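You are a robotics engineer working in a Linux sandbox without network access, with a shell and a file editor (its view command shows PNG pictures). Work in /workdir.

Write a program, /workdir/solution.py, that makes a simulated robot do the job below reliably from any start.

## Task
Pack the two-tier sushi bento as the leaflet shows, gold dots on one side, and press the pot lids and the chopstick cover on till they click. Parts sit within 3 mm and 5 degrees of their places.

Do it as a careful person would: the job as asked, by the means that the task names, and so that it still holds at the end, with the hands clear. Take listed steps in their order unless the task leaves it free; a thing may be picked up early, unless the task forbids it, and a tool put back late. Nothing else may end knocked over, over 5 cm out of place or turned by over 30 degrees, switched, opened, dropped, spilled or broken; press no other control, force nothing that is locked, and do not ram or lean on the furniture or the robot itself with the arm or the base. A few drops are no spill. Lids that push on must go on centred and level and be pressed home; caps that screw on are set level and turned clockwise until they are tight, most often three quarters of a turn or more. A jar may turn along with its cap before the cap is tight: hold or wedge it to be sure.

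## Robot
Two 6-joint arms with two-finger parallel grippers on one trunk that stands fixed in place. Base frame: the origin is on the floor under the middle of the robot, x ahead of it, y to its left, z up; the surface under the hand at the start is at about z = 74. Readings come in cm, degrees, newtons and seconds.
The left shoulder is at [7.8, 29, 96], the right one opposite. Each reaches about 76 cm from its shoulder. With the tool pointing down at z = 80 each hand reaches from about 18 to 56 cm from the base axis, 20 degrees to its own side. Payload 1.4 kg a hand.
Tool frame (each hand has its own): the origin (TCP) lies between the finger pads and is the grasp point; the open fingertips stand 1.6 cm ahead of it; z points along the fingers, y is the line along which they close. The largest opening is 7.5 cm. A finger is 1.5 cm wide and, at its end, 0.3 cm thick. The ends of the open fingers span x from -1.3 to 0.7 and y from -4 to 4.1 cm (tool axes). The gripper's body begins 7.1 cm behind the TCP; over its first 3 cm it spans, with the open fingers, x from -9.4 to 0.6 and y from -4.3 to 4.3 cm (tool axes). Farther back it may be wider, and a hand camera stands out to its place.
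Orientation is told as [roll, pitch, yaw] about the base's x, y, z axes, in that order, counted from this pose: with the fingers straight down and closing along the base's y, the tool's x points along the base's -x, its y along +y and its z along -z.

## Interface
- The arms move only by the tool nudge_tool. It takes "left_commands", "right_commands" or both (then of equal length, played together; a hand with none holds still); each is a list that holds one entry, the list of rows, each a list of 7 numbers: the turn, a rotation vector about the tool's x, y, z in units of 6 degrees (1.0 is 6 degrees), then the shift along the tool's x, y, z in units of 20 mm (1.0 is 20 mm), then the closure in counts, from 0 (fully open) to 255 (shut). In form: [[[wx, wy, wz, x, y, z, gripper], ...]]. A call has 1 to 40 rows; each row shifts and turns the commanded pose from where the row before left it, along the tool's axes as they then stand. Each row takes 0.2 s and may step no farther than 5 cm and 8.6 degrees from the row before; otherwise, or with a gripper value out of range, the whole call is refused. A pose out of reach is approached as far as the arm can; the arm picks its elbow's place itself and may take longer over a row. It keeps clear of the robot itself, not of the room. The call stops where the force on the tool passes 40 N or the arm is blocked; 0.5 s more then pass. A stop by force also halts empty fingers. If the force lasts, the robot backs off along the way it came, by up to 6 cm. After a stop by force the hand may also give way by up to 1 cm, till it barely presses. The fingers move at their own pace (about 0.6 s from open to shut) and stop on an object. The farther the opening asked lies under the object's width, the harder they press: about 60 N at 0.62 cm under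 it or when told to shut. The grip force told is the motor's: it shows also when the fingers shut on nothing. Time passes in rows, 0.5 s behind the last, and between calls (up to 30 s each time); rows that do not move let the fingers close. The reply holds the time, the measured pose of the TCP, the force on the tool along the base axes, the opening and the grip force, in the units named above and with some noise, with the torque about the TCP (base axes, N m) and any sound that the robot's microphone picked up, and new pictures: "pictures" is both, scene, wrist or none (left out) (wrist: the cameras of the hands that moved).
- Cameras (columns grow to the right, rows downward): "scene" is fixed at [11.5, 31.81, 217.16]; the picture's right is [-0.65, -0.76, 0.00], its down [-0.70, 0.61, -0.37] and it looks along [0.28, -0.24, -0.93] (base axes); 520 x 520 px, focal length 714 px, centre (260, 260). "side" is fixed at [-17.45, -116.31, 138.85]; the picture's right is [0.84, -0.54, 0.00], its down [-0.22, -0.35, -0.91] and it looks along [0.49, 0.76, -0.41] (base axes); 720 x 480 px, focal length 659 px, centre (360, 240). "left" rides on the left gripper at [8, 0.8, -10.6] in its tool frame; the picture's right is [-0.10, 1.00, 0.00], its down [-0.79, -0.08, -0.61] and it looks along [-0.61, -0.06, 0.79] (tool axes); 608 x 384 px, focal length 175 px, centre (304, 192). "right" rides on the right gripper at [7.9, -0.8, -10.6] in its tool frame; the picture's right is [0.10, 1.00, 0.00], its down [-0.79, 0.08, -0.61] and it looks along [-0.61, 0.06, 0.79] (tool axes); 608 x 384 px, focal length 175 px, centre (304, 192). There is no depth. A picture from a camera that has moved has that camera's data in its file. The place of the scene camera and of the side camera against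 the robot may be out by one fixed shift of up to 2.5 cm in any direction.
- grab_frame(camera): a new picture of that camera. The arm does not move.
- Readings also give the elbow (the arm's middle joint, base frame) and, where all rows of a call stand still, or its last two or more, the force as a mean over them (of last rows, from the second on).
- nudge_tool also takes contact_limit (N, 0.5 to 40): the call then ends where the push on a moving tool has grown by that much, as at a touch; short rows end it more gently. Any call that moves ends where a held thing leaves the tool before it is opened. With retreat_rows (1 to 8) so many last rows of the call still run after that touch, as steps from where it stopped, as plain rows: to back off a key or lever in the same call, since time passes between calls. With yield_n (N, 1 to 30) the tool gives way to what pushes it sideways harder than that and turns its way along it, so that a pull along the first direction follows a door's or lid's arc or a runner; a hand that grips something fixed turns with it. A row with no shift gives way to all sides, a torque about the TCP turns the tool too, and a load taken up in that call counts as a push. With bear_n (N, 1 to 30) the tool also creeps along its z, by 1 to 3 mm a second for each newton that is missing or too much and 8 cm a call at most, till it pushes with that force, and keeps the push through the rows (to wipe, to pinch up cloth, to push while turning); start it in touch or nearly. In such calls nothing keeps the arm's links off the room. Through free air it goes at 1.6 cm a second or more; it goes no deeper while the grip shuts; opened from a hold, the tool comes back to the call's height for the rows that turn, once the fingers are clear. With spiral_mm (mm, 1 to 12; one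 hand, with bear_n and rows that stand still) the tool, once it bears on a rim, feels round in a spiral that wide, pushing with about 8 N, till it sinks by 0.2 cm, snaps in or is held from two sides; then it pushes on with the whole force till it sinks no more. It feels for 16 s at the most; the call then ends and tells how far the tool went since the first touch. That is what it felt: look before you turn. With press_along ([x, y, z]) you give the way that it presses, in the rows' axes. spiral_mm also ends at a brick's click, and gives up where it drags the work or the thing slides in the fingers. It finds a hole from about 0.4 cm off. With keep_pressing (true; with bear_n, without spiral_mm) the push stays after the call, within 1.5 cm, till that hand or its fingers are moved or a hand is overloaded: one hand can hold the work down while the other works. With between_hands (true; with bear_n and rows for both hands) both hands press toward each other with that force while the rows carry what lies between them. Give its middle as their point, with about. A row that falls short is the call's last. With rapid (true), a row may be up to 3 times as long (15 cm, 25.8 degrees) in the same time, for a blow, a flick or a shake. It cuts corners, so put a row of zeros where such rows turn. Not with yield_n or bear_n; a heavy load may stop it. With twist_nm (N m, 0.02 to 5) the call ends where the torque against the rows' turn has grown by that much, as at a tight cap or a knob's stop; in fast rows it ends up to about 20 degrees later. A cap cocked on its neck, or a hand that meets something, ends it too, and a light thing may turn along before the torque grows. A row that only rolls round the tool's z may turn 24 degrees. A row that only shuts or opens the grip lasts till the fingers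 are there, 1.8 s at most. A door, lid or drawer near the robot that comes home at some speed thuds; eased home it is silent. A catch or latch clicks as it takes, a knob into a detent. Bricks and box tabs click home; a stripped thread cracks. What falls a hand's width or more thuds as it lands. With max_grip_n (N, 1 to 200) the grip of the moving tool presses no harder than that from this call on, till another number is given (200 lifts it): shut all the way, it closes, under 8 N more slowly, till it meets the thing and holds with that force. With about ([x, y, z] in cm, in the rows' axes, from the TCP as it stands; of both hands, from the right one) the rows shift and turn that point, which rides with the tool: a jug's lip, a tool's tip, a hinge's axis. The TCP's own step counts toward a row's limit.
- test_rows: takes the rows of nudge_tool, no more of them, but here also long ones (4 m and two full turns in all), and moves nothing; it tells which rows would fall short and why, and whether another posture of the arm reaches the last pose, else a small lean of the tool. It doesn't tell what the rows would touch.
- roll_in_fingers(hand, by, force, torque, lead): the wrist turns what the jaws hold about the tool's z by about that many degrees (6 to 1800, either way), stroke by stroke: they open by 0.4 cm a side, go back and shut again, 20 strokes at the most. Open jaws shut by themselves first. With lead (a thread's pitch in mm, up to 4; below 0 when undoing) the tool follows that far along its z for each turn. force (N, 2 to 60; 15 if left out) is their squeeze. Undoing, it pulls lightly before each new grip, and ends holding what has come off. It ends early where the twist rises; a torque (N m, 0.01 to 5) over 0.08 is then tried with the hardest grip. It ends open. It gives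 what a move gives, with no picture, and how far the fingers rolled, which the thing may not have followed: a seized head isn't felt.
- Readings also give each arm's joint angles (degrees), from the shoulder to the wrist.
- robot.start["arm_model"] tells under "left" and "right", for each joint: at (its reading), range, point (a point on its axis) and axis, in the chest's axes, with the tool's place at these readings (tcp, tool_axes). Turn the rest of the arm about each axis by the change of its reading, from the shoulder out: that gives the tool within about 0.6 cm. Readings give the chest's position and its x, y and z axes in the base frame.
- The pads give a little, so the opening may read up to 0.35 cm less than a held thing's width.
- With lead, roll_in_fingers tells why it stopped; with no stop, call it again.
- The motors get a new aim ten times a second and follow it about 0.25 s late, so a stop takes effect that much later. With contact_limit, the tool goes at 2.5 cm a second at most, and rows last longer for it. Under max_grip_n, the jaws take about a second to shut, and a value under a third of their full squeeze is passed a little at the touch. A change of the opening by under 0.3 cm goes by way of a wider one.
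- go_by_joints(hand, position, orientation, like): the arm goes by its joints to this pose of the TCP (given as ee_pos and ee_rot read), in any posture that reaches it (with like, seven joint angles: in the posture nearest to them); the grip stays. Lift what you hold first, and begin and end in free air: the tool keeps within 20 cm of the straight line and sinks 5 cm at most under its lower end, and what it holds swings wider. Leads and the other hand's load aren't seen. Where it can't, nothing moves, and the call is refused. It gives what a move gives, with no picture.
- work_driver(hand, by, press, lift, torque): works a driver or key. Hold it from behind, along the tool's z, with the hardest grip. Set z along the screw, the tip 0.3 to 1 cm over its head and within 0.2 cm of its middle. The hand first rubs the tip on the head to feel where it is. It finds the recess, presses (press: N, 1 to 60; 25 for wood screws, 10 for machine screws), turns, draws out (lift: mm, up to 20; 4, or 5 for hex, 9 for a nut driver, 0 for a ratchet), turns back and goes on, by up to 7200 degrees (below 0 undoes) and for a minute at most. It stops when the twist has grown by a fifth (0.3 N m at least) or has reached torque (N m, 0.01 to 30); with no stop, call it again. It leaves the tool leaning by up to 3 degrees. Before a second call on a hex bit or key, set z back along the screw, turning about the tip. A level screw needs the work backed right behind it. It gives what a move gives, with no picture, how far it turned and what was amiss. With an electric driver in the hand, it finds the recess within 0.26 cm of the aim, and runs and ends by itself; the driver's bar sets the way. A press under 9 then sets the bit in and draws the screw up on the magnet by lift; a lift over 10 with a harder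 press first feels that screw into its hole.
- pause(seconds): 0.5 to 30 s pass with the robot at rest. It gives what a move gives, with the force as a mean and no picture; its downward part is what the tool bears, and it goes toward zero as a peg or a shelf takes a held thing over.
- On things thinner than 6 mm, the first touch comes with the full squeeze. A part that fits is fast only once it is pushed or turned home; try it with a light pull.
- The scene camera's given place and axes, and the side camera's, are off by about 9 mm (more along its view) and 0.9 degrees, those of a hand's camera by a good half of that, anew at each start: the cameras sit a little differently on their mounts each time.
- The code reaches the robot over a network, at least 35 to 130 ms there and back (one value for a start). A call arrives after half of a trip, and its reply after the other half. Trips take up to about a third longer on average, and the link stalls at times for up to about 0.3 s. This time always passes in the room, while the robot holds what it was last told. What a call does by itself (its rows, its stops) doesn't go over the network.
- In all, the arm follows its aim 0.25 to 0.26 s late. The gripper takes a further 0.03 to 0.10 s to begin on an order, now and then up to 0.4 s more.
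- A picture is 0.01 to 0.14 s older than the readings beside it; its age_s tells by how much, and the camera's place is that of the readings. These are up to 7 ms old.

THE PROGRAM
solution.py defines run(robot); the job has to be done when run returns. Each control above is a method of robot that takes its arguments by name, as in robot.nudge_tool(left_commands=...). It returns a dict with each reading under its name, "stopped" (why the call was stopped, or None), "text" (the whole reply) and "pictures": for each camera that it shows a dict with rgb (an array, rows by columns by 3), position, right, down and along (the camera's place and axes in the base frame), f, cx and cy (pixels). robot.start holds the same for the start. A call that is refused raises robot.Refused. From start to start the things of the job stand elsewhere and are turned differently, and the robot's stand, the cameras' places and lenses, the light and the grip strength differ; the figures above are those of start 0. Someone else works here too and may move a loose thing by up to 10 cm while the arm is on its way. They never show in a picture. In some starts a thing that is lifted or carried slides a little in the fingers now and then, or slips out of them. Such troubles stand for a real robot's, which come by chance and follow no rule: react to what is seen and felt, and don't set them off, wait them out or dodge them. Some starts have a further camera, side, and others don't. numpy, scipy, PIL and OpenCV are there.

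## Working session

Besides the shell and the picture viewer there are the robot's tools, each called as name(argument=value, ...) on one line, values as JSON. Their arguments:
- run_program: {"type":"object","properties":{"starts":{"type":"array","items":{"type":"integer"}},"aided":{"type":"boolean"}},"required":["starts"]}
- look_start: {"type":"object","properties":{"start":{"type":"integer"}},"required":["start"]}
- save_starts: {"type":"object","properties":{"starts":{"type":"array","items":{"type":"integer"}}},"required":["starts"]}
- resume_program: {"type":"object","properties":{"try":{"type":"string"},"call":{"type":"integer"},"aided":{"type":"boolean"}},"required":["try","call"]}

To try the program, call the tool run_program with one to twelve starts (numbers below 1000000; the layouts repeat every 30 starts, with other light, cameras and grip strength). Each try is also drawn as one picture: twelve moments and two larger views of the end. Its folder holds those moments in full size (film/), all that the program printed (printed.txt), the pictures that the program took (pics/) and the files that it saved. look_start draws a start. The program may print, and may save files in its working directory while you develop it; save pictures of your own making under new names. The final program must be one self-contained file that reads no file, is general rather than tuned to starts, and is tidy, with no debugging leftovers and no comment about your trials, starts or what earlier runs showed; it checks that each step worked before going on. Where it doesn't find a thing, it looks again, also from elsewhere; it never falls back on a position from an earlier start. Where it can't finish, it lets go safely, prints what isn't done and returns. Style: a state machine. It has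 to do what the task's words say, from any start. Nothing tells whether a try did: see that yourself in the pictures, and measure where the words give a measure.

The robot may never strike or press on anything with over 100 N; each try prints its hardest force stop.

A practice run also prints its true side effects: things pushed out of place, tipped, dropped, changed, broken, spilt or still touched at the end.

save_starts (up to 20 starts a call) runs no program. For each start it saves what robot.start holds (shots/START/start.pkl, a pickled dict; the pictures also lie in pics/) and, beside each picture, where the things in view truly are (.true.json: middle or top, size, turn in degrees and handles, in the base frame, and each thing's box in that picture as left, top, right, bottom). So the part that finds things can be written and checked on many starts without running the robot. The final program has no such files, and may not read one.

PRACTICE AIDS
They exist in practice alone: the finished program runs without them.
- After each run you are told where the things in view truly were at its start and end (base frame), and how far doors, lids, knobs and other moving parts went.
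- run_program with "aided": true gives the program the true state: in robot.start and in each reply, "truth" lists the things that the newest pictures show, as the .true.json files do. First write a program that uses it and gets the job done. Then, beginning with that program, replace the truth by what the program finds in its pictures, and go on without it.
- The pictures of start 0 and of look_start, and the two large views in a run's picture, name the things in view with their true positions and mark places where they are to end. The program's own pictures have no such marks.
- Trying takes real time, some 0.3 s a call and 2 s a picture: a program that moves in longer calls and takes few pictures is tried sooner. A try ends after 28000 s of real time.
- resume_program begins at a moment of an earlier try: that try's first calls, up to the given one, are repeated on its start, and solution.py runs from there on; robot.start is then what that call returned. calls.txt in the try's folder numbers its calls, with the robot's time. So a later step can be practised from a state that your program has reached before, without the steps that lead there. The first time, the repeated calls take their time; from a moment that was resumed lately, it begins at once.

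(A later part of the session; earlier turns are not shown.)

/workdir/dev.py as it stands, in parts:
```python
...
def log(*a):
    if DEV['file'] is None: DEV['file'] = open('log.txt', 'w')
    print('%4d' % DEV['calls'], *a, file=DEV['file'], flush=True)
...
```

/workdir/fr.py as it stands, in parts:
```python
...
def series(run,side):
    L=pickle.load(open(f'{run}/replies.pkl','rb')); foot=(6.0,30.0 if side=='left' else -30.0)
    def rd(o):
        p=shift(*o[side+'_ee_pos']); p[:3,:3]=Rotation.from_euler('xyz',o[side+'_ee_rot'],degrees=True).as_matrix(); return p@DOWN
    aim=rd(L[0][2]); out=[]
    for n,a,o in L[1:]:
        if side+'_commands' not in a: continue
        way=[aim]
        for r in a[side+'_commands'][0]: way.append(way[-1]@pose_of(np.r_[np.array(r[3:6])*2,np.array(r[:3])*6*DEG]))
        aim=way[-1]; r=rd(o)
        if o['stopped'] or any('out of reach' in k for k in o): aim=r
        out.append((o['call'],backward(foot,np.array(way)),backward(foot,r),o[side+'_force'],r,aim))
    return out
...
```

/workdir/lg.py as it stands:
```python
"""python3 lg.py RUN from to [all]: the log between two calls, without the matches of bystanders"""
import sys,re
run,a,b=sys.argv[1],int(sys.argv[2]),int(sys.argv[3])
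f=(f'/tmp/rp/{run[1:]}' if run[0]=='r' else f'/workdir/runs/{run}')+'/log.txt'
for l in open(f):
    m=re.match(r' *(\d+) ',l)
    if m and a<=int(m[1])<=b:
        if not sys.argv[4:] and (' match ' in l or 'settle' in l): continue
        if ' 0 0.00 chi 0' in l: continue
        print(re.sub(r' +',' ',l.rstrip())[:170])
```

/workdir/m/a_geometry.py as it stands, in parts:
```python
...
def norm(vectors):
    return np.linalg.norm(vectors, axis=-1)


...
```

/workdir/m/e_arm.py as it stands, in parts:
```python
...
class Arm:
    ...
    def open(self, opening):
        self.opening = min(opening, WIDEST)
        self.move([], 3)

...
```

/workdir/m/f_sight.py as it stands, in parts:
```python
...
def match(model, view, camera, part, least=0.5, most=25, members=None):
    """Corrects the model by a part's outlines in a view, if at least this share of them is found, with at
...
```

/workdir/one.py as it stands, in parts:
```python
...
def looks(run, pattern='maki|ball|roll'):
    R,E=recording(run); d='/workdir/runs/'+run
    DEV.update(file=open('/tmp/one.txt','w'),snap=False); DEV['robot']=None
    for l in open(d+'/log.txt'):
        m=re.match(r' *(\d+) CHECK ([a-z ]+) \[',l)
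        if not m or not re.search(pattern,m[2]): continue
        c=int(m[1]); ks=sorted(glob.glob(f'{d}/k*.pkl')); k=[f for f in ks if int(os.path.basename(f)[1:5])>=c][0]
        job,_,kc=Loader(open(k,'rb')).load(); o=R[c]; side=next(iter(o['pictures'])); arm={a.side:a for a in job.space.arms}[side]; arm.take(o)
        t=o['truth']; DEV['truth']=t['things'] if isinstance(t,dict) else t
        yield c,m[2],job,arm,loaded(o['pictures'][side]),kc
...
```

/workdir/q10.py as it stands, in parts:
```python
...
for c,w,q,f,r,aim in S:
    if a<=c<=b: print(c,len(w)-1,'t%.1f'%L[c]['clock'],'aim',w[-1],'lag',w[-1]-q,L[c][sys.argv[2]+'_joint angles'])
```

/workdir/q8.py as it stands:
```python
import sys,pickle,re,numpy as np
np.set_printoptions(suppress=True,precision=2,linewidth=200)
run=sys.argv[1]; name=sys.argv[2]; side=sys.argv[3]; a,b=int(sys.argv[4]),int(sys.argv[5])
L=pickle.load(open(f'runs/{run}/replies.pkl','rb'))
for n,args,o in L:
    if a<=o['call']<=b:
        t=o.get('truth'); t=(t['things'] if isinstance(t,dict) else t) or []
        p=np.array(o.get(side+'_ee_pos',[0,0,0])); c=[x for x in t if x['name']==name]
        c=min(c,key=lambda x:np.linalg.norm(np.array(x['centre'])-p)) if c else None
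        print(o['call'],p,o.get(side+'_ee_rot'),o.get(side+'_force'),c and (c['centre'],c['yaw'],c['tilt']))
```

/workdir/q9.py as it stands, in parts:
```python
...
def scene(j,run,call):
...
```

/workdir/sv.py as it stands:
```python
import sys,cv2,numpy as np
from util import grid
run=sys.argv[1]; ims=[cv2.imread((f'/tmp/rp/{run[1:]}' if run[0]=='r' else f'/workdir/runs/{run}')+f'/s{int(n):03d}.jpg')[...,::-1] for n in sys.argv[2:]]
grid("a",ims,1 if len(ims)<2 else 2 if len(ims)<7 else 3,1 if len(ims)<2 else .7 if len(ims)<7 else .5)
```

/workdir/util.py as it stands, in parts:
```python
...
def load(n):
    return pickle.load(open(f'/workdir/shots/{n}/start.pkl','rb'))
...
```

View /workdir/v/a.png

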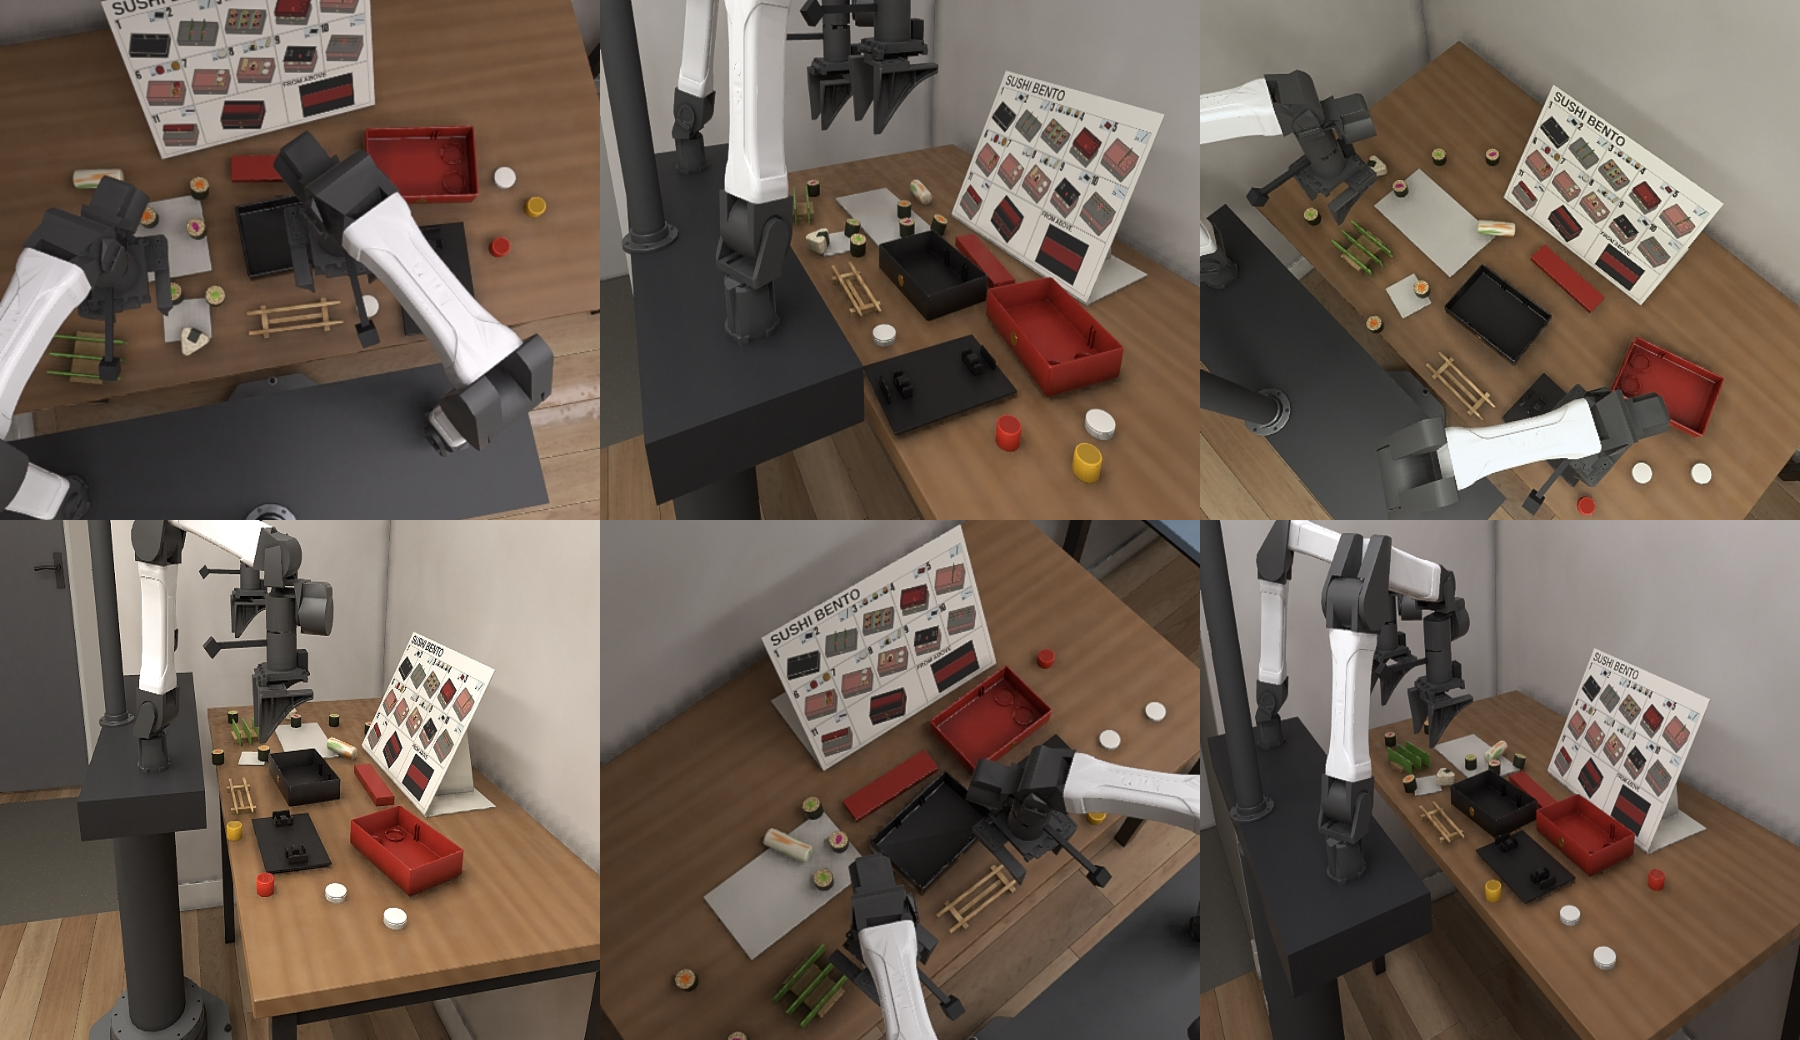

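```bash
cd /workdir && cat m/c_vision.py | sed -n 1,290p; sed -n 175,244p m/a_geometry.py
```

```text
# -------------------------------------------------------------------------------------- colours

# For each colour, in a picture balanced to white paper and to the table's brightness: the mean and
# the spread of log brightness, of log red over green and of log green over blue, and how common it is.
COLOURS = {
    'table': (4.65, 0.22, 0.23, 0.35, 0.05, 0.06, 30),
    'sheen': (4.88, 0.12, 0.10, 0.13, 0.04, 0.05, 3),
    'black': (3.60, 0.02, -0.01, 0.45, 0.05, 0.05, 5),
    'glare': (4.50, 0.0, -0.01, 0.35, 0.035, 0.035, 1),
    'red': (4.70, 0.98, 0.12, 0.35, 0.20, 0.09, 4),
    'chilli': (4.80, 1.10, 0.32, 0.30, 0.10, 0.05, 1.5),
    'pink': (5.00, 0.52, 0.03, 0.25, 0.16, 0.05, 0.5),
    'green': (4.35, -0.27, 0.78, 0.35, 0.09, 0.17, 1),
    'nori': (3.78, -0.01, 0.18, 0.30, 0.08, 0.09, 0.5),
    'rice': (5.18, 0.10, 0.23, 0.16, 0.045, 0.06, 1),
    'cream': (5.25, 0.02, 0.11, 0.20, 0.04, 0.04, 1),
    'white': (5.22, 0.0, 0.0, 0.24, 0.025, 0.025, 5),
    'gold': (4.85, 0.27, 0.92, 0.35, 0.09, 0.22, 0.5),
    'bamboo': (5.15, 0.19, 0.33, 0.20, 0.045, 0.07, 1),
    'carrot': (5.28, 0.50, 0.70, 0.17, 0.12, 0.20, 0.3),
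    'avocado': (5.13, -0.21, 0.72, 0.16, 0.08, 0.22, 0.3),
    'cabbage': (5.15, 0.95, -0.66, 0.18, 0.30, 0.24, 0.3),
}
TABLE_LEVEL, SHADES = 85.0, 64


def tones(rgb):
    logs = np.log(rgb + 10.0)
    return np.stack([logs.max(-1), logs[..., 0] - logs[..., 1], logs[..., 1] - logs[..., 2]], -1)


def colour_tables():
    """For each cell of a grid over the square roots of r, g and b: how likely each colour is, and how
    well the cell fits each colour if that may lie in shade."""
    levels = ((np.arange(SHADES) + 0.5) * 18 / SHADES) ** 2
    grid = tones(np.stack(np.meshgrid(levels, levels, levels, indexing='ij'), -1).reshape(-1, 3))
    odds, fits = {}, {}
    for name, (*mean, light, red, blue, share) in COLOURS.items():
        sigma = np.array([light, red, blue])
        odds[name] = share / sigma.prod() * (1 + (((grid - mean) / sigma) ** 2).sum(1) / 8) ** -5.5
        shade = np.clip(grid[:, :1] - mean[0], -1.1, 0)
        shaded = tones(np.maximum(np.exp(mean[0] - np.array([0, mean[1], mean[1] + mean[2]])
                                         - max(0, -mean[1], -mean[1] - mean[2])) - 10, 0) * np.exp(1.1 * shade))
        fits[name] = np.exp(-(((grid - shaded) / (sigma + [0, 0.03, 0.03])) ** 2).sum(1) / 6).astype(np.float32)
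    total = sum(odds.values()) + 0.5
    return {name: (value / total).astype(np.float32) for name, value in odds.items()}, fits


COLOUR_ODDS, COLOUR_FITS = colour_tables()


def colour_gain(pictures):
    """The gains that make a camera show white things grey and the table at its usual brightness."""
    pixels = np.vstack([cv2.blur(picture['rgb'], (3, 3))[::3, ::3].reshape(-1, 3) for picture in pictures])
    pixels = pixels[pixels.max(1) < 245].astype(np.float32)
    cast, bins = np.log((pixels[:, :2] + 1) / (pixels[:, 1:] + 1)), np.arange(-0.12, 0.2, 0.005)
    counts = np.histogram2d(*cast.T, bins, weights=pixels[:, 1] ** 4)[0]
    red, blue = bins[list(np.unravel_index(cv2.GaussianBlur(counts, (0, 0), 2).argmax(), counts.shape))] + 0.0025
    gain = np.exp([-red, 0, blue])
    table = np.abs(tones(pixels * gain)[:, 1:] - COLOURS['table'][1:3]).max(1) < 0.06
    return (gain * TABLE_LEVEL / np.median(pixels[table & (pixels[:, 1] > 30), 1])).astype(np.float32)


def balanced(rgb, gain):
    """The picture with these gains; a channel that is overexposed is at least as bright as the others."""
    result = rgb.astype(np.float32) * gain
    return np.where(rgb > 248, result.max(2, keepdims=True), result)


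def sample(image, pixels, outside=0.0):
    pixels = np.clip(pixels, -1000, 5000).astype(np.float32)
    return cv2.remap(image, pixels[..., 0], pixels[..., 1], cv2.INTER_LINEAR, borderValue=outside)


class View:
    """A picture. pose is where its camera was; clear is 1 where the gripper is not in the way."""

    def __init__(self, picture, gain, pose):
        self.rgb = cv2.GaussianBlur(balanced(picture['rgb'], gain), (0, 0), 0.5)
        self.focal = picture['f']
        self.centre = np.array([picture['cx'], picture['cy']]) - 0.5
        self.pose = pose
        self.clear = np.zeros(self.rgb.shape[:2], np.float32)
        self.clear[2:-2, 2:-2] = 1
        shade = np.minimum(np.sqrt(self.rgb) * (SHADES / 18), SHADES - 1).astype(np.int32)
        self.cell = (shade[..., 0] * SHADES + shade[..., 1]) * SHADES + shade[..., 2]
        self.maps = {}

    def shows(self, colours):
        """How likely each pixel is to have one of the colours."""
        if colours not in self.maps:
            self.maps[colours] = sum(COLOUR_ODDS[name][self.cell] for name in colours)
            if colours == WOOD:
                self.maps[colours] *= self.stands_out()
        return self.maps[colours]

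    def may_show(self, colours):
        """Like shows, but also for the colours in shade."""
        if ('shaded', colours) not in self.maps:
            fits = [0.6 * COLOUR_FITS[name][self.cell] for name in colours if name in COLOUR_FITS]
            self.maps['shaded', colours] = np.max(fits + [self.shows(colours)], 0)
        return self.maps['shaded', colours]

    def yellowness(self):
        return np.log(np.clip(self.rgb @ np.float32([0.5, 1, -0.5]), 0, None) + 10)

    def stands_out(self):
        """How much yellower and lighter than its surroundings a narrow thing is at each pixel."""
        window = np.ones((27, 27) if self.focal < 400 else (11, 11), np.uint8)
        return np.clip(cv2.morphologyEx(self.yellowness(), cv2.MORPH_TOPHAT, window) * 5 - 0.5, 0, 1)

    def pixels(self, points):
        """The pixels of points given in the camera's frame."""
        return points[..., :2] / np.maximum(points[..., 2:], 1e-3) * self.focal + self.centre

    def project(self, points):
        return self.pixels(place(inverse(self.pose), points))

    def without(self, parts):
        """The view with these parts hidden."""
        view = copy.copy(self)
        view.clear = self.clear.copy()
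        for part in parts:
            points = place(inverse(self.pose) @ part.world(), part.kind.body.corners)
            if points[:, 2].max() > 2:
                view.cover(np.c_[points[:, :2], np.maximum(points[:, 2], 1)], 0)
        return view

    def cover(self, points, grow):
        """Marks the hull of these points, given in the camera's frame, as hidden."""
        hull = cv2.convexHull(np.clip(self.pixels(points), -3000, 3000).round().astype(np.int32))
        cv2.fillConvexPoly(self.clear, hull, 0)
        cv2.polylines(self.clear, [hull], True, 0, 2 * grow + 1)


# ------------------------------------------------------------------------------ fitting outlines

Fit = namedtuple('Fit', 'step information seen share')
EDGE_NOISE = 0.6


def outline_points(view, outline, relative):
    """Points along a silhouette, a few pixels apart, and for each the way along it, outside on its right."""
    eye = inverse(relative)[:3, 3]
    edges = outline.solid.silhouette(eye)
    height = edges[:, :, 2].mean(1)
    sight = eye - outline.solid.centre
    faces = outline.facing is None or sight @ outline.facing > 0.2 * norm(sight)
    edges = edges[(height >= outline.low) & (height <= outline.high) & faces]
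    start, along = edges[:, 0], edges[:, 1] - edges[:, 0]
    across = np.cross(start - eye, along)
    spans = norm(across) / (norm(start - eye) * norm(start + along - eye)) * view.focal
    marks = np.r_[0, np.cumsum(spans)]
    at = np.arange(1.0, marks[-1], max(2.5, marks[-1] / 160))
    k = np.searchsorted(marks, at) - 1
    side = np.sign(((start - outline.solid.centre) * across).sum(1))
    return start[k] + along[k] * ((at - marks[k]) / spans[k])[:, None], along[k] * side[k, None]


def find_edges(view, colours, pixels, normals, reach):
    """Along each normal, how far off the colours end, and how sure that is. With no colours, any edge will do."""
    offsets = np.arange(-reach - 2.5, reach + 2.6, 0.5)
    lines = pixels[:, None] + normals[:, None] * offsets[:, None]
    rgb = sample(view.rgb, lines)
    change = rgb[:, 7:-3] - rgb[:, 3:-7]
    if colours in (BLACK, RED):
        change -= 0.75 * change.mean(2, keepdims=True)
    slope, offsets = norm(change), offsets[5:-5]
    peak = slope >= cv2.dilate(slope, np.ones((1, 3), np.uint8))
    sure = peak * slope / (slope + 10)
    if colours:
        inside, outside = (cv2.blur(sample(image, lines), (3, 1)) for image in (view.may_show(colours), view.shows(colours)))
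        sure *= np.clip(1.5 * inside[:, 1:-9], 0, 1) * (1 - 0.8 * outside[:, 9:-1])
    sure *= cv2.erode(sample(view.clear, lines), np.ones((1, 7), np.uint8))[:, 5:-5] > 0.99
    best = (sure * np.exp(-0.5 * (offsets / reach) ** 2)).argmax(1)
    rows = np.arange(len(best))
    weight = np.clip(slope - 0.6 * slope[rows, best, None], 0, None) + 1e-6
    weight *= np.abs(offsets - offsets[best, None]) <= 1.5
    return (weight * offsets).sum(1) / weight.sum(1), np.clip(3 * sure[rows, best] - 0.3, 0, 1)


def pixel_jacobian(view, relative, points, normals):
    """How far each point moves along its normal for a step of the part in its own axes."""
    seen = place(relative, points)
    gradient = np.c_[normals, -(normals * seen[:, :2]).sum(1) / seen[:, 2]] * view.focal / seen[:, 2:]
    gradient = gradient @ relative[:3, :3]
    return np.c_[gradient, np.cross(points, gradient)]


def fit_outlines(view, contours, relative, prior, start, reaches):
    """Moves a part, from relative @ pose_of(start) in the camera's frame, till its outlines lie on the
    picture's edges. contours(pose) gives each visible outline with its points and directions;
    prior is the covariance of the step. The edges of one outline may share a small bias."""
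    step, stiffness = start, np.linalg.inv(prior)
    for reach in reaches:
        pose, found = relative @ pose_of(step), []
        for outline, points, along in contours(pose):
            pixels = view.pixels(place(pose, points))
            keep = (place(pose, points)[:, 2] > 2) & (sample(view.clear, pixels[None])[0] > 0.99)
            if keep.sum() < 3:
                continue
            points, pixels = points[keep], pixels[keep]
            normals = np.cross(place(pose, points), along[keep] @ pose[:3, :3].T)[:, :2]
            normals /= norm(normals)[:, None]
            offset, sure = find_edges(view, outline.colours, pixels, normals, reach)
            angle = np.arctan2(normals[:, 1], normals[:, 0])[:, None]
            bias = np.c_[np.cos(angle * [0, 1, 2]), np.sin(angle * [1, 2])] * outline.bias
            found.append((points, normals, pixels + normals * offset[:, None], sure, bias))
        if not found:
            return Fit(step, np.zeros((6, 6)), 0, 0.0)
        for scale in (reach / 2, reach / 3, reach / 4):
            pose = relative @ pose_of(step)
            information, pull, hits = np.zeros((6, 6)), np.zeros(6), []
            for points, normals, targets, sure, bias in found:
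                miss = ((targets - view.pixels(place(pose, points))) * normals).sum(1)
                weight = sure / (1 + (miss / max(scale, 0.7)) ** 2) ** 2 / EDGE_NOISE ** 2
                columns = np.c_[pixel_jacobian(view, pose, points, normals), miss]
                shared = (bias.T * weight) @ columns
                sums = (columns.T * weight) @ columns - shared.T @ np.linalg.solve(
                    (bias.T * weight) @ bias + np.eye(5), shared)
                information += sums[:6, :6]
                pull += sums[:6, 6]
                hits.append(sure * (np.abs(miss) < 1 + bias[0, 0]))
            step = step_of(pose_of(step) @ pose_of(np.linalg.solve(information + stiffness, pull - stiffness @ step)))
    hits = np.concatenate(hits)
    return Fit(step, information, len(hits), hits.mean())


# ------------------------------------------------------------------------------ searching the table

Hit = namedtuple('Hit', 'score x y yaw')


def ground_map(views, colours, heights, xs, ys):
    """For a grid over the table, how much each cell shows the colours at all these heights, and
    whether it was seen; the views count the more the finer they are."""
    total, weights = 0.0, 1e-9
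    for view in views:
        member, weight = 1.0, 1.0
        for z in heights:
            origin = place(inverse(view.pose), np.array([[0, 0, z]]))[0].astype(np.float32)
            axes = view.pose[:3, :3].astype(np.float32)
            points = origin + xs[None, :, None] * axes[0] + ys[:, None, None] * axes[1]
            pixels = view.pixels(points)
            member = np.minimum(member, sample(view.shows(colours), pixels))
            weight = np.minimum(weight, sample(view.clear, pixels))
        weight = weight * view.focal ** 2 * (view.pose[2, 3] - z) / norm(points) ** 3
        total, weights = total + member * weight, weights + weight
    seen = np.minimum(weights / 8, 1)
    return (total / weights * seen).astype(np.float32), seen.astype(np.float32)


def stencil(patch, yaw, cell, half):
    """A patch, turned, as a filter on the grid."""
    mask = np.zeros((2 * half + 1, 2 * half + 1), np.uint8).repeat(4, 0).repeat(4, 1)
    for polygon, value in ((patch.area, 255), (patch.hole, 0)):
        if polygon is not None:
            corners = (polygon @ turn('z', yaw)[:2, :2].T / cell + half) * 4 + 1.5
            cv2.fillPoly(mask, [(corners * 16).round().astype(np.int32)], value, shift=4)
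    mask = cv2.resize(mask.astype(np.float32), None, fx=0.25, fy=0.25, interpolation=cv2.INTER_AREA)
    return mask / mask.sum()


def search(views, kind, floor, low, high, yaws=None, count=1):
    """The best places for a part that stands at this height with its middle between low and high."""
    size = max(norm(patch.area).max() for patch in kind.patches)
    cell = 0.45 if size > 10 else 0.22
    half = math.ceil(size / cell) + 1
    xs, ys = (np.arange(a - half * cell, b + (half + 1) * cell, cell, np.float32) for a, b in zip(low, high))
    maps = [ground_map(views, patch.colours, [floor + z for z in patch.heights], xs, ys) for patch in kind.patches]
    if yaws is None:
        yaws = np.arange(0, kind.period or 1, 50 / size)
    best, best_yaw = 0.0, 0.0
    for yaw in yaws:
        score = 1.0
        for patch, (member, seen) in zip(kind.patches, maps):
            mask = stencil(patch, yaw, cell, half)
            member, seen = (cv2.matchTemplate(image, mask, cv2.TM_CCORR) for image in (member, seen))
            score = score * (member if patch.wanted else seen - member) / np.maximum(seen, 0.6)
        best, best_yaw = np.maximum(score, best), np.where(score > best, yaw, best_yaw)
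    hits = []
    for _ in range(count):
        row, column = np.unravel_index(best.argmax(), best.shape)
        hits.append(Hit(float(best[row, column]), float(xs[column + half]), float(ys[row + half]), best_yaw[row, column]))
        taken = rounded(kind.plan, 1.0) @ turn('z', hits[-1].yaw)[:2, :2].T / cell + (column, row)
        cv2.fillPoly(best, [taken.round().astype(np.int32)], 0)
    return hits
        return self.edges[facing[:, 0] != facing[:, 1]]

    def hides(self, eye, points, margin):
        """Which of the points it covers, seen from the eye."""
        start = self.planes[:, :3] @ eye + self.planes[:, 3] - margin
        slope = (points - eye) @ self.planes[:, :3].T
        crossing = -start / np.where(np.abs(slope) < 1e-9, 1e-9, slope)
        enter = np.where(slope < 0, crossing, 0).max(1)
        return enter < np.where(slope < 0, 1, crossing).min(1).clip(max=1)


class Body:
    """Several solids as one, with points along their edges."""

    def __init__(self, solids):
        edges = np.vstack([solid.edges for solid in solids])
        points = np.vstack([np.linspace(a, b, 2 + int(norm(b - a) / 0.4)) for a, b in edges])
        self.points = points[np.unique((points / 0.15).round(), axis=0, return_index=True)[1]]
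        self.corners = np.vstack([solid.points for solid in solids])
        self.planes = np.vstack([solid.planes for solid in solids])
        self.starts = np.cumsum([0] + [len(solid.planes) for solid in solids[:-1]])
        self.low, self.high = self.corners.min(0), self.corners.max(0)

    def distance(self, points, reach):
        """The distance of the nearest point, up to reach; below zero inside."""
        near = points[((points > self.low - reach) & (points < self.high + reach)).all(1)]
        if not len(near):
            return reach
        sides = near @ self.planes[:, :3].T + self.planes[:, 3]
        return min(reach, np.maximum.reduceat(sides, self.starts, axis=1).min())

    def gap(self, other, relative, reach):
        """The gap, up to reach, to another body that has this pose in the body's frame."""
        corners = place(relative, other.corners)
        if (corners.min(0) > self.high + reach).any() or (corners.max(0) < self.low - reach).any():
            return reach
        return min(self.distance(place(relative, other.points), reach),
                   other.distance(place(inverse(relative), self.points), reach))


def rectangle(length, width, x=0.0, y=0.0):
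    return np.array([[-1, -1], [1, -1], [1, 1], [-1, 1]]) * [length / 2, width / 2] + [x, y]


def circle(radius, x=0.0, y=0.0, corners=24):
    angle = np.arange(corners) * 2 * math.pi / corners
    return np.c_[np.cos(angle), np.sin(angle)] * radius * (1 + 3.3 / corners ** 2) + [x, y]


def rounded(polygon, radius, corners=16):
    """A convex polygon grown by a radius."""
    points = (np.asarray(polygon)[:, None] + circle(radius, corners=corners)).reshape(-1, 2)
    return points[ConvexHull(points).vertices]


def layers(*levels):
    """The solid through outlines at several heights."""
    return Solid(np.vstack([np.c_[outline, np.full(len(outline), z)] for outline, z in levels]))


def prism(outline, bottom, top):
    return layers((outline, bottom), (outline, top))


def box(xs, ys, zs):
    return Solid(np.array([[x, y, z] for x in xs for y in ys for z in zs], float))


def moved(solid, pose):
    return Solid(place(pose, solid.points))
```

```bash
cd /workdir && cat > q11.py <<'E'
import sys; from fr import *
rows=[]
for run in sorted(glob.glob('runs/028_*')+glob.glob('runs/023_*')):
    try: L={o['call']:o for n,_,o in pickle.load(open(f'{run}/replies.pkl','rb'))}
    except Exception: continue
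    side=None
    for l in open(run+'/log.txt'):
        m=re.match(r' *(\d+) move (.*?) (left|right) ',l)
        if m: side=m[3]; name=m[2]
        m=re.match(r' *(\d+) width .*\[(.*)\]',l)
        if m:
            c=int(m[1]); e=np.array(m[2].split(),float); q=L[c][side+'_joint angles']
            d=np.linalg.norm(np.subtract(L[c][side+'_ee_pos'],L[c-1][side+'_ee_pos']))
            rows.append((q[3]-13.8,np.linalg.norm(e[:3]),d))
R=np.array(rows)
for a,b in zip((0,15,20,25,30,40,60,90),(15,20,25,30,40,60,90,150)):
    r=R[(R[:,0]>=a)&(R[:,0]<b)]
    if len(r): print(a,b,len(r),'err',np.percentile(r[:,1],[50,90,100]),'moved while shutting',np.percentile(r[:,2],[50,90,100]))
E
python q11.py
```

```text
0 15 9 err [0.45 0.67 0.82] moved while shutting [0.36 0.85 1.6 ]
15 20 12 err [0.18 0.51 0.53] moved while shutting [0.17 0.49 0.58]
20 25 20 err [0.18 0.43 0.5 ] moved while shutting [0.17 0.38 0.6 ]
25 30 16 err [0.13 0.35 0.63] moved while shutting [0.1  0.33 0.67]
30 40 56 err [0.18 0.34 0.74] moved while shutting [0.17 0.32 0.65]
40 60 121 err [0.16 0.34 0.62] moved while shutting [0.14 0.31 0.65]
60 90 106 err [0.13 0.29 0.78] moved while shutting [0.11 0.29 0.84]
90 150 100 err [0.14 0.25 0.74] moved while shutting [0.13 0.24 0.64]
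```

```bash
cd /workdir && python lg.py 028_start18 1385 1598 | grep -vE "rise|swing|route|descend|snap|TRUTH|dragged" | cut -c1-170; python lg.py 028_start9 1755 1767 | cut -c1-150
```

```text
1385 STATE GRASP 20 pot lid real 1788
1393 width 3.88 3.9 21.6 [ 0.16 -0.01 -0.06 0.16 0.03 -0.08]
1396 in hand [-0.22 0.03 0.03 0.18 -0.02 -0.21]
1396 STATE CARRY 20 pot lid real 1797
1398 STATE SET_DOWN 20 pot lid real 1804
1399 align 0.95: 0.26 3.56 0.4
1412 align 0.95: 0.05 1.20 0.1
1420 seated? [0. 0.] [ 0.02 -0.08 -0.19 -0.29 -0.19 -0. ] 1
1420 STATE RELEASE 20 pot lid real 1829
1425 STATE CHECK 20 pot lid real 1834
1428 CHECK pot lid [-0.01 -0.11 -0.15 -0.25 -0.02 -0. ]
1428 flat [ 0.07 -0.03] 0.08 0.0
1428 STATE CHOOSE 20 pot lid real 1838
1428 STATE LOCATE 20 pot lid real 1838
1430 STATE PLAN 20 pot lid real 1842
1433 move pot lid right 3.9 None [ -0.39 0. 1.76 0. -39.79 0. ]
1433 STATE APPROACH 20 pot lid real 1849
1444 STATE GRASP 20 pot lid real 1860
1447 width 3.86 3.9 21.0 [-0.03 -0.08 0.11 0.03 -0.12 -0.03]
1450 in hand [ 0.02 -0.04 -0.13 0.43 -0.14 -0.32]
1450 STATE LAY_ASIDE 20 pot lid real 1866
1469 STATE LOCATE 20 pot lid real 1883
1471 STATE PLAN 20 pot lid real 1886
1471 move pot lid right 0.2 peanut pot [-0.05 0. 1.9 0. -4.97 0. ]
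1471 STATE APPROACH 20 pot lid real 1886
1480 STATE GRASP 20 pot lid real 1892
1482 width 3.88 3.9 20.7 [-0.13 0.04 0.11 0.02 -0.36 -0. ]
1485 in hand [ 0.12 0. -0.12 -0. 0.35 -0.01]
1485 STATE CARRY 20 pot lid real 1898
1487 STATE SET_DOWN 20 pot lid real 1904
1488 ends 0 -0.1 0.63 1.56 1.14/1.88
1488 align 0.95: 0.11 4.40 0.7
1495 ends 0 0.0 0.45 1.14 0.68/1.54
1495 ends 0 0.0 0.73 1.73 1.09/2.11
1495 align 0.95: 0.01 0.86 0.1
1502 ends 0 0.1 0.41 1.14 0.66/1.47
1502 ends 0 -0.1 0.83 1.78 1.22/2.06
1502 seated? [0. 0.] [ 0.02 -0.07 -0.11 -0.42 -0.01 0. ] 1
1502 STATE RELEASE 20 pot lid real 1921
1507 STATE CHECK 20 pot lid real 1925
1509 CHECK pot lid [ 0.06 -0.04 -0.05 -0.45 0. 0. ]
1509 flat [ 0.05 -0.02] 0.06 0.0
1509 STATE CHOOSE 20 pot lid real 1928
1509 STATE LOCATE 20 rice paper roll real 1928
1512 STATE PLAN 20 rice paper roll real 1936
1514 move rice paper roll left 14.5 None [ -0.99 0.41 2.53 -44.48 -22.62 78.61]
1514 STATE APPROACH 20 rice paper roll real 1945
1537 STATE GRASP 20 rice paper roll real 1964
1545 width 2.94 3.3 5.1 [-0.01 -0.19 -0.1 -0.13 -0.13 -0.05]
1549 in hand [ 0.18 -0.06 0.27 -2.63 -1.85 0.82]
1549 STATE LAY_ASIDE 20 rice paper roll real 1974
1561 TROUBLE the rice paper roll meets something on its way down
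1561 STATE RECOVER 20 rice paper roll real 1986
1561 STATE PUT_BACK 20 rice paper roll real 1986
1570 REPLY stopped in row 3 (left hand): the held thing left the tool; the commanded pose is now the measured one [] {'stopped in row 3 (left hand)': 'the held thing left
1570 TROUBLE the left arm stopped: stopped in row 3 (left hand): the held thing left the tool; the commanded pose is now the measured one
1570 STATE RECOVER 20 rice paper roll real 1996
1574 STATE PLAN 20 rice paper roll real 2002
1576 STATE DRAW_NEARER 20 rice paper roll real 2009
1576 drag 10 [-12.59 78.6 42.24 -16.31 -15.13 -62.1 ] [0.21 0.35 3.79] [-8.72 1.97 0. ]
1579 TROUBLE the rice paper roll is not where it was
1579 STATE RECOVER 20 rice paper roll real 2028
1581 STATE CHOOSE 20 rice paper roll real 2034
1581 STATE LOCATE 20 rice paper roll real 2034
1583 STATE PLAN 20 rice paper roll real 2039
1585 STATE DRAW_NEARER 20 rice paper roll real 2050
1585 drag 12 [-13.51 94.74 19.59 -13.94 -14.95 -90.92] [0.19 0.37 3.69] [-10.66 2.58 0. ]
1588 TROUBLE the rice paper roll is not where it was
1588 STATE RECOVER 20 rice paper roll real 2078
1590 STATE CHOOSE 20 rice paper roll real 2083
1590 STATE LOCATE 20 rice paper roll real 2083
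1592 STATE PLAN 20 rice paper roll real 2088
1594 STATE DRAW_NEARER 20 rice paper roll real 2101
1594 drag 13 [-13.37 94.99 19.11 -13.71 -14.96 -90.92] [0.19 0.37 3.69] [-11.63 2.81 0. ]
1597 TROUBLE the rice paper roll is not where it was
1597 STATE FINISH 20 rice paper roll real 2128
1598 real time 2132.156337738037 cpu 178.302592931
1757 rise [-0.04 0.03 0.86]
1758 rise [-0.02 0.04 2.04]
1759 STATE CHECK 20 chopstick real 2338
1759 route 0.3 0 2
1760 swing right 21 [ 3.03 37.94 60.81 72.34 -1.75 -3.49] lead [ 0.27 -0.33 0.15]
1761 ends 0 0.2 0.86 1.72 1.01/2.03
1761 snap 317 ['lid', 'chopstick'] [True, True]
1761 TRUTH lid [-0.02 -0.09 0.11] yaw 0.7 lean 0.2/0
1761 CHECK chopstick [ 0.03 0.06 0.08 1.37 0.41 -0.22]
1761 flat [0. 0.08] 0.08 0.4
1761 TRUTH lid [-0.02 -0.09 0.11] yaw 0.7 lean 0.2/0
1761 STATE CHOOSE 20 chopstick real 2341
1761 STATE LOCATE 20 chopstick cover real 2341
1761 route 0.3 0 7
1762 swing right 15 [ 1.69 68.57 23.69 67.32 -2.03 -3.55] lead [ 0.45 -0.28 0.14]
1763 snap 318 ['chopstick cover'] [True]
1763 STATE PLAN 20 chopstick cover real 2345
1763 route 0.3 0 2
1764 swing right 36 [-86.45 -21.65 106.91 84.04 0.4 1.04] lead [ 0.44 -0.37 0.39]
1764 route 0.3 0 0
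1765 swing left 21 [-84.73 -19.84 105.44 84.7 -0.06 0.22] lead [-0.05 -0.04 0.24]
1766 STATE DRAW_NEARER 20 chopstick cover real 2358
1766 TROUBLE the chopstick cover is out of reach
1766 STATE RECOVER 20 chopstick cover real 2370
1767 STATE CHOOSE 20 chopstick cover real 2381
1767 STATE LOCATE 20 chopstick cover real 2381
1767 route 0.3 0 0
```

```bash
cd /workdir && python lg.py 028_start18 1537 1580 all | grep -vE "route|match (?!rice)" | grep -vE "match (black|red|lid|chop|pot|rice ball|div|.*maki|chilli|peanut)" | cut -c1-150; python q8.py 028_start18 'rice paper roll' left 1545 1571 | awk 'NR%2'
```

```text
1537 STATE GRASP 20 rice paper roll real 1964
1538 match rice paper roll 104 0.60 chi 3 blur 3.8 [ 0.03 -0.15 0.14 0.26 0.21 -0.45]
1538 snap 272 ['rice paper roll'] [True]
1538 TRUTH rice paper roll [0.15 0.3 0.44] yaw 5.3 lean 2.3/0
1538 settle [ 0.1 0.28 -0.59 -0.32 -0.02 -0.42] [ 0.3 -0.11 -0.18]
1539 settle [ 0.21 -0.15 -0.13 0.22 -0.02 -0.03] [ 0.21 0.01 -0.72]
1540 settle [ 0.23 -0.25 -0.09 0.16 0.41 -0.03] [ 0.09 0.16 -1. ]
1541 settle [ 0.2 -0.34 -0.11 0.54 0.34 0.21] [ 0.19 0.32 -0.54]
1542 settle held back [-0.09 0.45 -1.02]
1545 width 2.94 3.3 5.1 [-0.01 -0.19 -0.1 -0.13 -0.13 -0.05]
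1546 rise [-0.4 0.03 0.11]
1547 rise [-0.18 0.03 1.46]
1548 rise [-0.14 0.14 1.76]
1549 match rice paper roll 62 0.65 chi 3 blur 4.0 [ 0.02 -0.12 -0.09 1.29 2.31 -0.84]
1549 snap 273 ['rice paper roll'] [True]
1549 TRUTH rice paper roll [0.35 0.16 0.68] yaw 3.7 lean 3.8/3
1549 in hand [ 0.18 -0.06 0.27 -2.63 -1.85 0.82]
1549 STATE LAY_ASIDE 20 rice paper roll real 1974
1551 swing left 22 [ -0.84 29.42 121.3 -7.95 -34.39 67.91] lead [ 0.5 -0.06 0.28]
1551 settle [ 0.39 0.4 -0.3 -0.26 -0.08 -0.51] [ 0.5 -0.06 0.28]
1552 settle [-0.01 0.02 -0.1 -0.21 -0.13 -0.01] [ 0.67 -0.14 0.3 ]
1553 descend 3.39 aside 0.14 held 0.06 0.22 [-0.4, -0.5, 0.1]
1554 descend 2.83 aside 0.10 held 0.16 0.15 [0.2, -1.0, -0.4]
1555 descend 2.19 aside 0.28 held 0.18 -0.10 [0.1, -0.1, 0.8]
1556 descend 1.85 aside 0.04 held 0.04 0.14 [-1.1, -0.3, -0.1]
1557 descend 1.49 aside 0.24 held 0.14 0.26 [-0.3, -0.7, 0.8]
1558 descend 1.42 aside 0.47 held 0.51 0.63 [0.7, 0.1, 2.2]
1559 descend 1.35 aside 0.45 held 0.86 1.03 [0.8, -0.8, 2.0]
1560 descend 1.31 aside 0.40 held 1.24 1.48 [2.1, -0.2, 2.4]
1561 TROUBLE the rice paper roll meets something on its way down
1561 STATE RECOVER 20 rice paper roll real 1986
1561 STATE PUT_BACK 20 rice paper roll real 1986
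1563 swing left 23 [ -9.92 75.22 29.86 26.91 -0.04 108.41] lead [ 0.81 -0.41 0.65]
1563 settle [-0.42 0.44 -0.55 -1.08 -0.42 -0.12] [ 0.81 -0.41 0.65]
1564 settle [-0.02 0.17 0.17 -0.15 -0.1 0.08] [ 0.79 -0.38 1.05]
1565 descend 2.22 aside 0.17 held 0.12 0.14 [4.4, -1.4, -0.9]
1566 descend 1.23 aside 0.13 held 0.05 -0.34 [-2.0, -0.4, -0.4]
1567 descend 1.53 aside 0.34 held 0.27 0.76 [1.3, -1.3, -0.7]
1568 descend 0.80 aside 0.14 held 0.16 0.53 [-1.1, 0.2, 0.1]
1569 descend 0.70 aside 0.16 held 0.28 0.92 [-1.2, -0.5, 0.2]
1570 REPLY stopped in row 3 (left hand): the held thing left the tool; the commanded pose is now the measured one [] {'stopped in row 3 (left hand)': 
1570 TROUBLE the left arm stopped: stopped in row 3 (left hand): the held thing left the tool; the commanded pose is now the measured one
1570 STATE RECOVER 20 rice paper roll real 1996
1573 swing left 24 [-13.13 68.44 24.58 35.47 -0.79 2.64] lead [-0.08 -0.12 -0.48]
1574 match rice paper roll 70 0.86 chi 4 blur 12.8 [-0. 0.39 0.51 7.95 -5.14 16.33]
1574 snap 274 ['rice paper roll'] [True]
1574 TRUTH rice paper roll [-0.69 -0.11 0.69] yaw 11.3 lean 9.5/24
1574 STATE PLAN 20 rice paper roll real 2002
1575 swing left 37 [-84.12 -19.41 103.43 86.09 -0.66 -0.37] lead [-0.13 0.16 -0.52]
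1576 STATE DRAW_NEARER 20 rice paper roll real 2009
1576 drag 10 [-12.59 78.6 42.24 -16.31 -15.13 -62.1 ] [0.21 0.35 3.79] [-8.72 1.97 0. ]
1578 swing left 39 [-12.62 73.13 45.01 -13.49 -15.32 -62.08] lead [ 0.03 0.14 -0.44]
1579 match rice paper roll 77 0.48 chi 1 blur 6.2 [ 0.2 0.2 -0.01 0.57 2.44 0.76]
1579 match rice paper roll 66 0.54 chi 8 blur 8.1 [ 0.7 -0.7 0.14 4.18 -8.21 -4.38]
1579 match rice paper roll 65 0.77 chi 7 blur 18.5 [ 0.65 -2.83 -0.69 -3.17 4.52 -10.51]
1579 snap 275 ['rice paper roll'] [True]
1579 TRUTH rice paper roll [ 1.44 -2. -0.07] yaw 0.9 lean 4.6/24
1579 TROUBLE the rice paper roll is not where it was
1579 STATE RECOVER 20 rice paper roll real 2028
1580 swing left 38 [-84.73 -19.56 103.37 85.9 -0.53 -0.16] lead [ 0.03 0.27 -0.59]
1545 [75.59 13.21 78.6 ] [-47.7, 13.8, 92.1] [-1.4, 0.6, 0.6] ([77.1, 13.1, 75.5], -171.0, 2)
1547 [75.42 13.29 80.04] [-46.9, 13.5, 92.3] [1.2, -0.3, -0.6] ([76.9, 13.2, 76.8], -171.0, 3)
1549 [75.45 13.38 80.39] [-47.4, 13.6, 92.2] [-0.1, 0.2, -1.0] ([77.0, 13.3, 77.1], -171.0, 3)
1551 [43.18 16.69 81.01] [-48.0, 10.9, 50.3] [-0.3, -0.8, 0.4] ([44.6, 15.4, 78.6], 147.0, 1)
1553 [43.96 16.68 80.7 ] [-48.1, 10.4, 49.8] [-0.4, -0.5, 0.1] ([45.3, 15.4, 78.3], 147.0, 1)
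1555 [43.57 16.63 79.51] [-48.3, 11.0, 49.8] [0.1, -0.1, 0.8] ([45.0, 15.3, 77.1], 147.0, 1)
1557 [44.09 16.68 78.84] [-48.8, 10.3, 49.8] [-0.3, -0.7, 0.8] ([45.8, 15.4, 76.3], 160.0, 13)
1559 [44.29 16.5  78.72] [-49.7, 10.0, 49.4] [0.8, -0.8, 2.0] ([46.1, 15.3, 76.3], 159.0, 12)
1561 [44.28 16.49 78.8 ] [-49.8, 10.4, 49.2] [0.8, 0.2, -0.2] ([46.0, 15.2, 76.2], 159.0, 12)
1563 [74.89 13.7  81.13] [-46.5, 13.6, 92.6] [-2.0, 1.0, -0.5] ([76.7, 14.2, 77.7], -154.0, 17)
1565 [75.76 13.26 80.81] [-48.1, 13.9, 92.1] [4.4, -1.4, -0.9] ([77.5, 13.8, 77.3], -154.0, 16)
1567 [75.91 13.4  80.13] [-48.5, 14.0, 92.2] [1.3, -1.3, -0.7] ([77.7, 13.7, 76.7], -155.0, 14)
1569 [75.71 13.13 79.3 ] [-47.9, 14.1, 92.2] [-1.2, -0.5, 0.2] ([77.5, 13.5, 76.0], -162.0, 8)
1571 [75.98 13.13 79.62] [-48.9, 14.1, 92.1] [-1.1, 0.6, 0.2] ([78.3, 13.5, 75.5], -162.0, 24)grep: warning: ? at start of expression
```

```bash
cd /workdir && python sv.py 028_start18 272 273 274 275 && python - <<'E'
import cv2,glob
from util import grid
fs=sorted(glob.glob('runs/028_start18/film/*'))
print(fs[-4:])
f=sorted(glob.glob('runs/028_start18/pics/*scene.png')); print(f[-6:])
E
```

```text
['runs/028_start18/film/08_2096s.png', 'runs/028_start18/film/09_2373s.png', 'runs/028_start18/film/10_2540s.png', 'runs/028_start18/film/11_2635s.png']
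['runs/028_start18/pics/333_scene.png', 'runs/028_start18/pics/454_scene.png', 'runs/028_start18/pics/555_scene.png', 'runs/028_start18/pics/693_scene.png', 'runs/028_start18/pics/791_scene.png', 'runs/028_start18/pics/898_scene.png']
```

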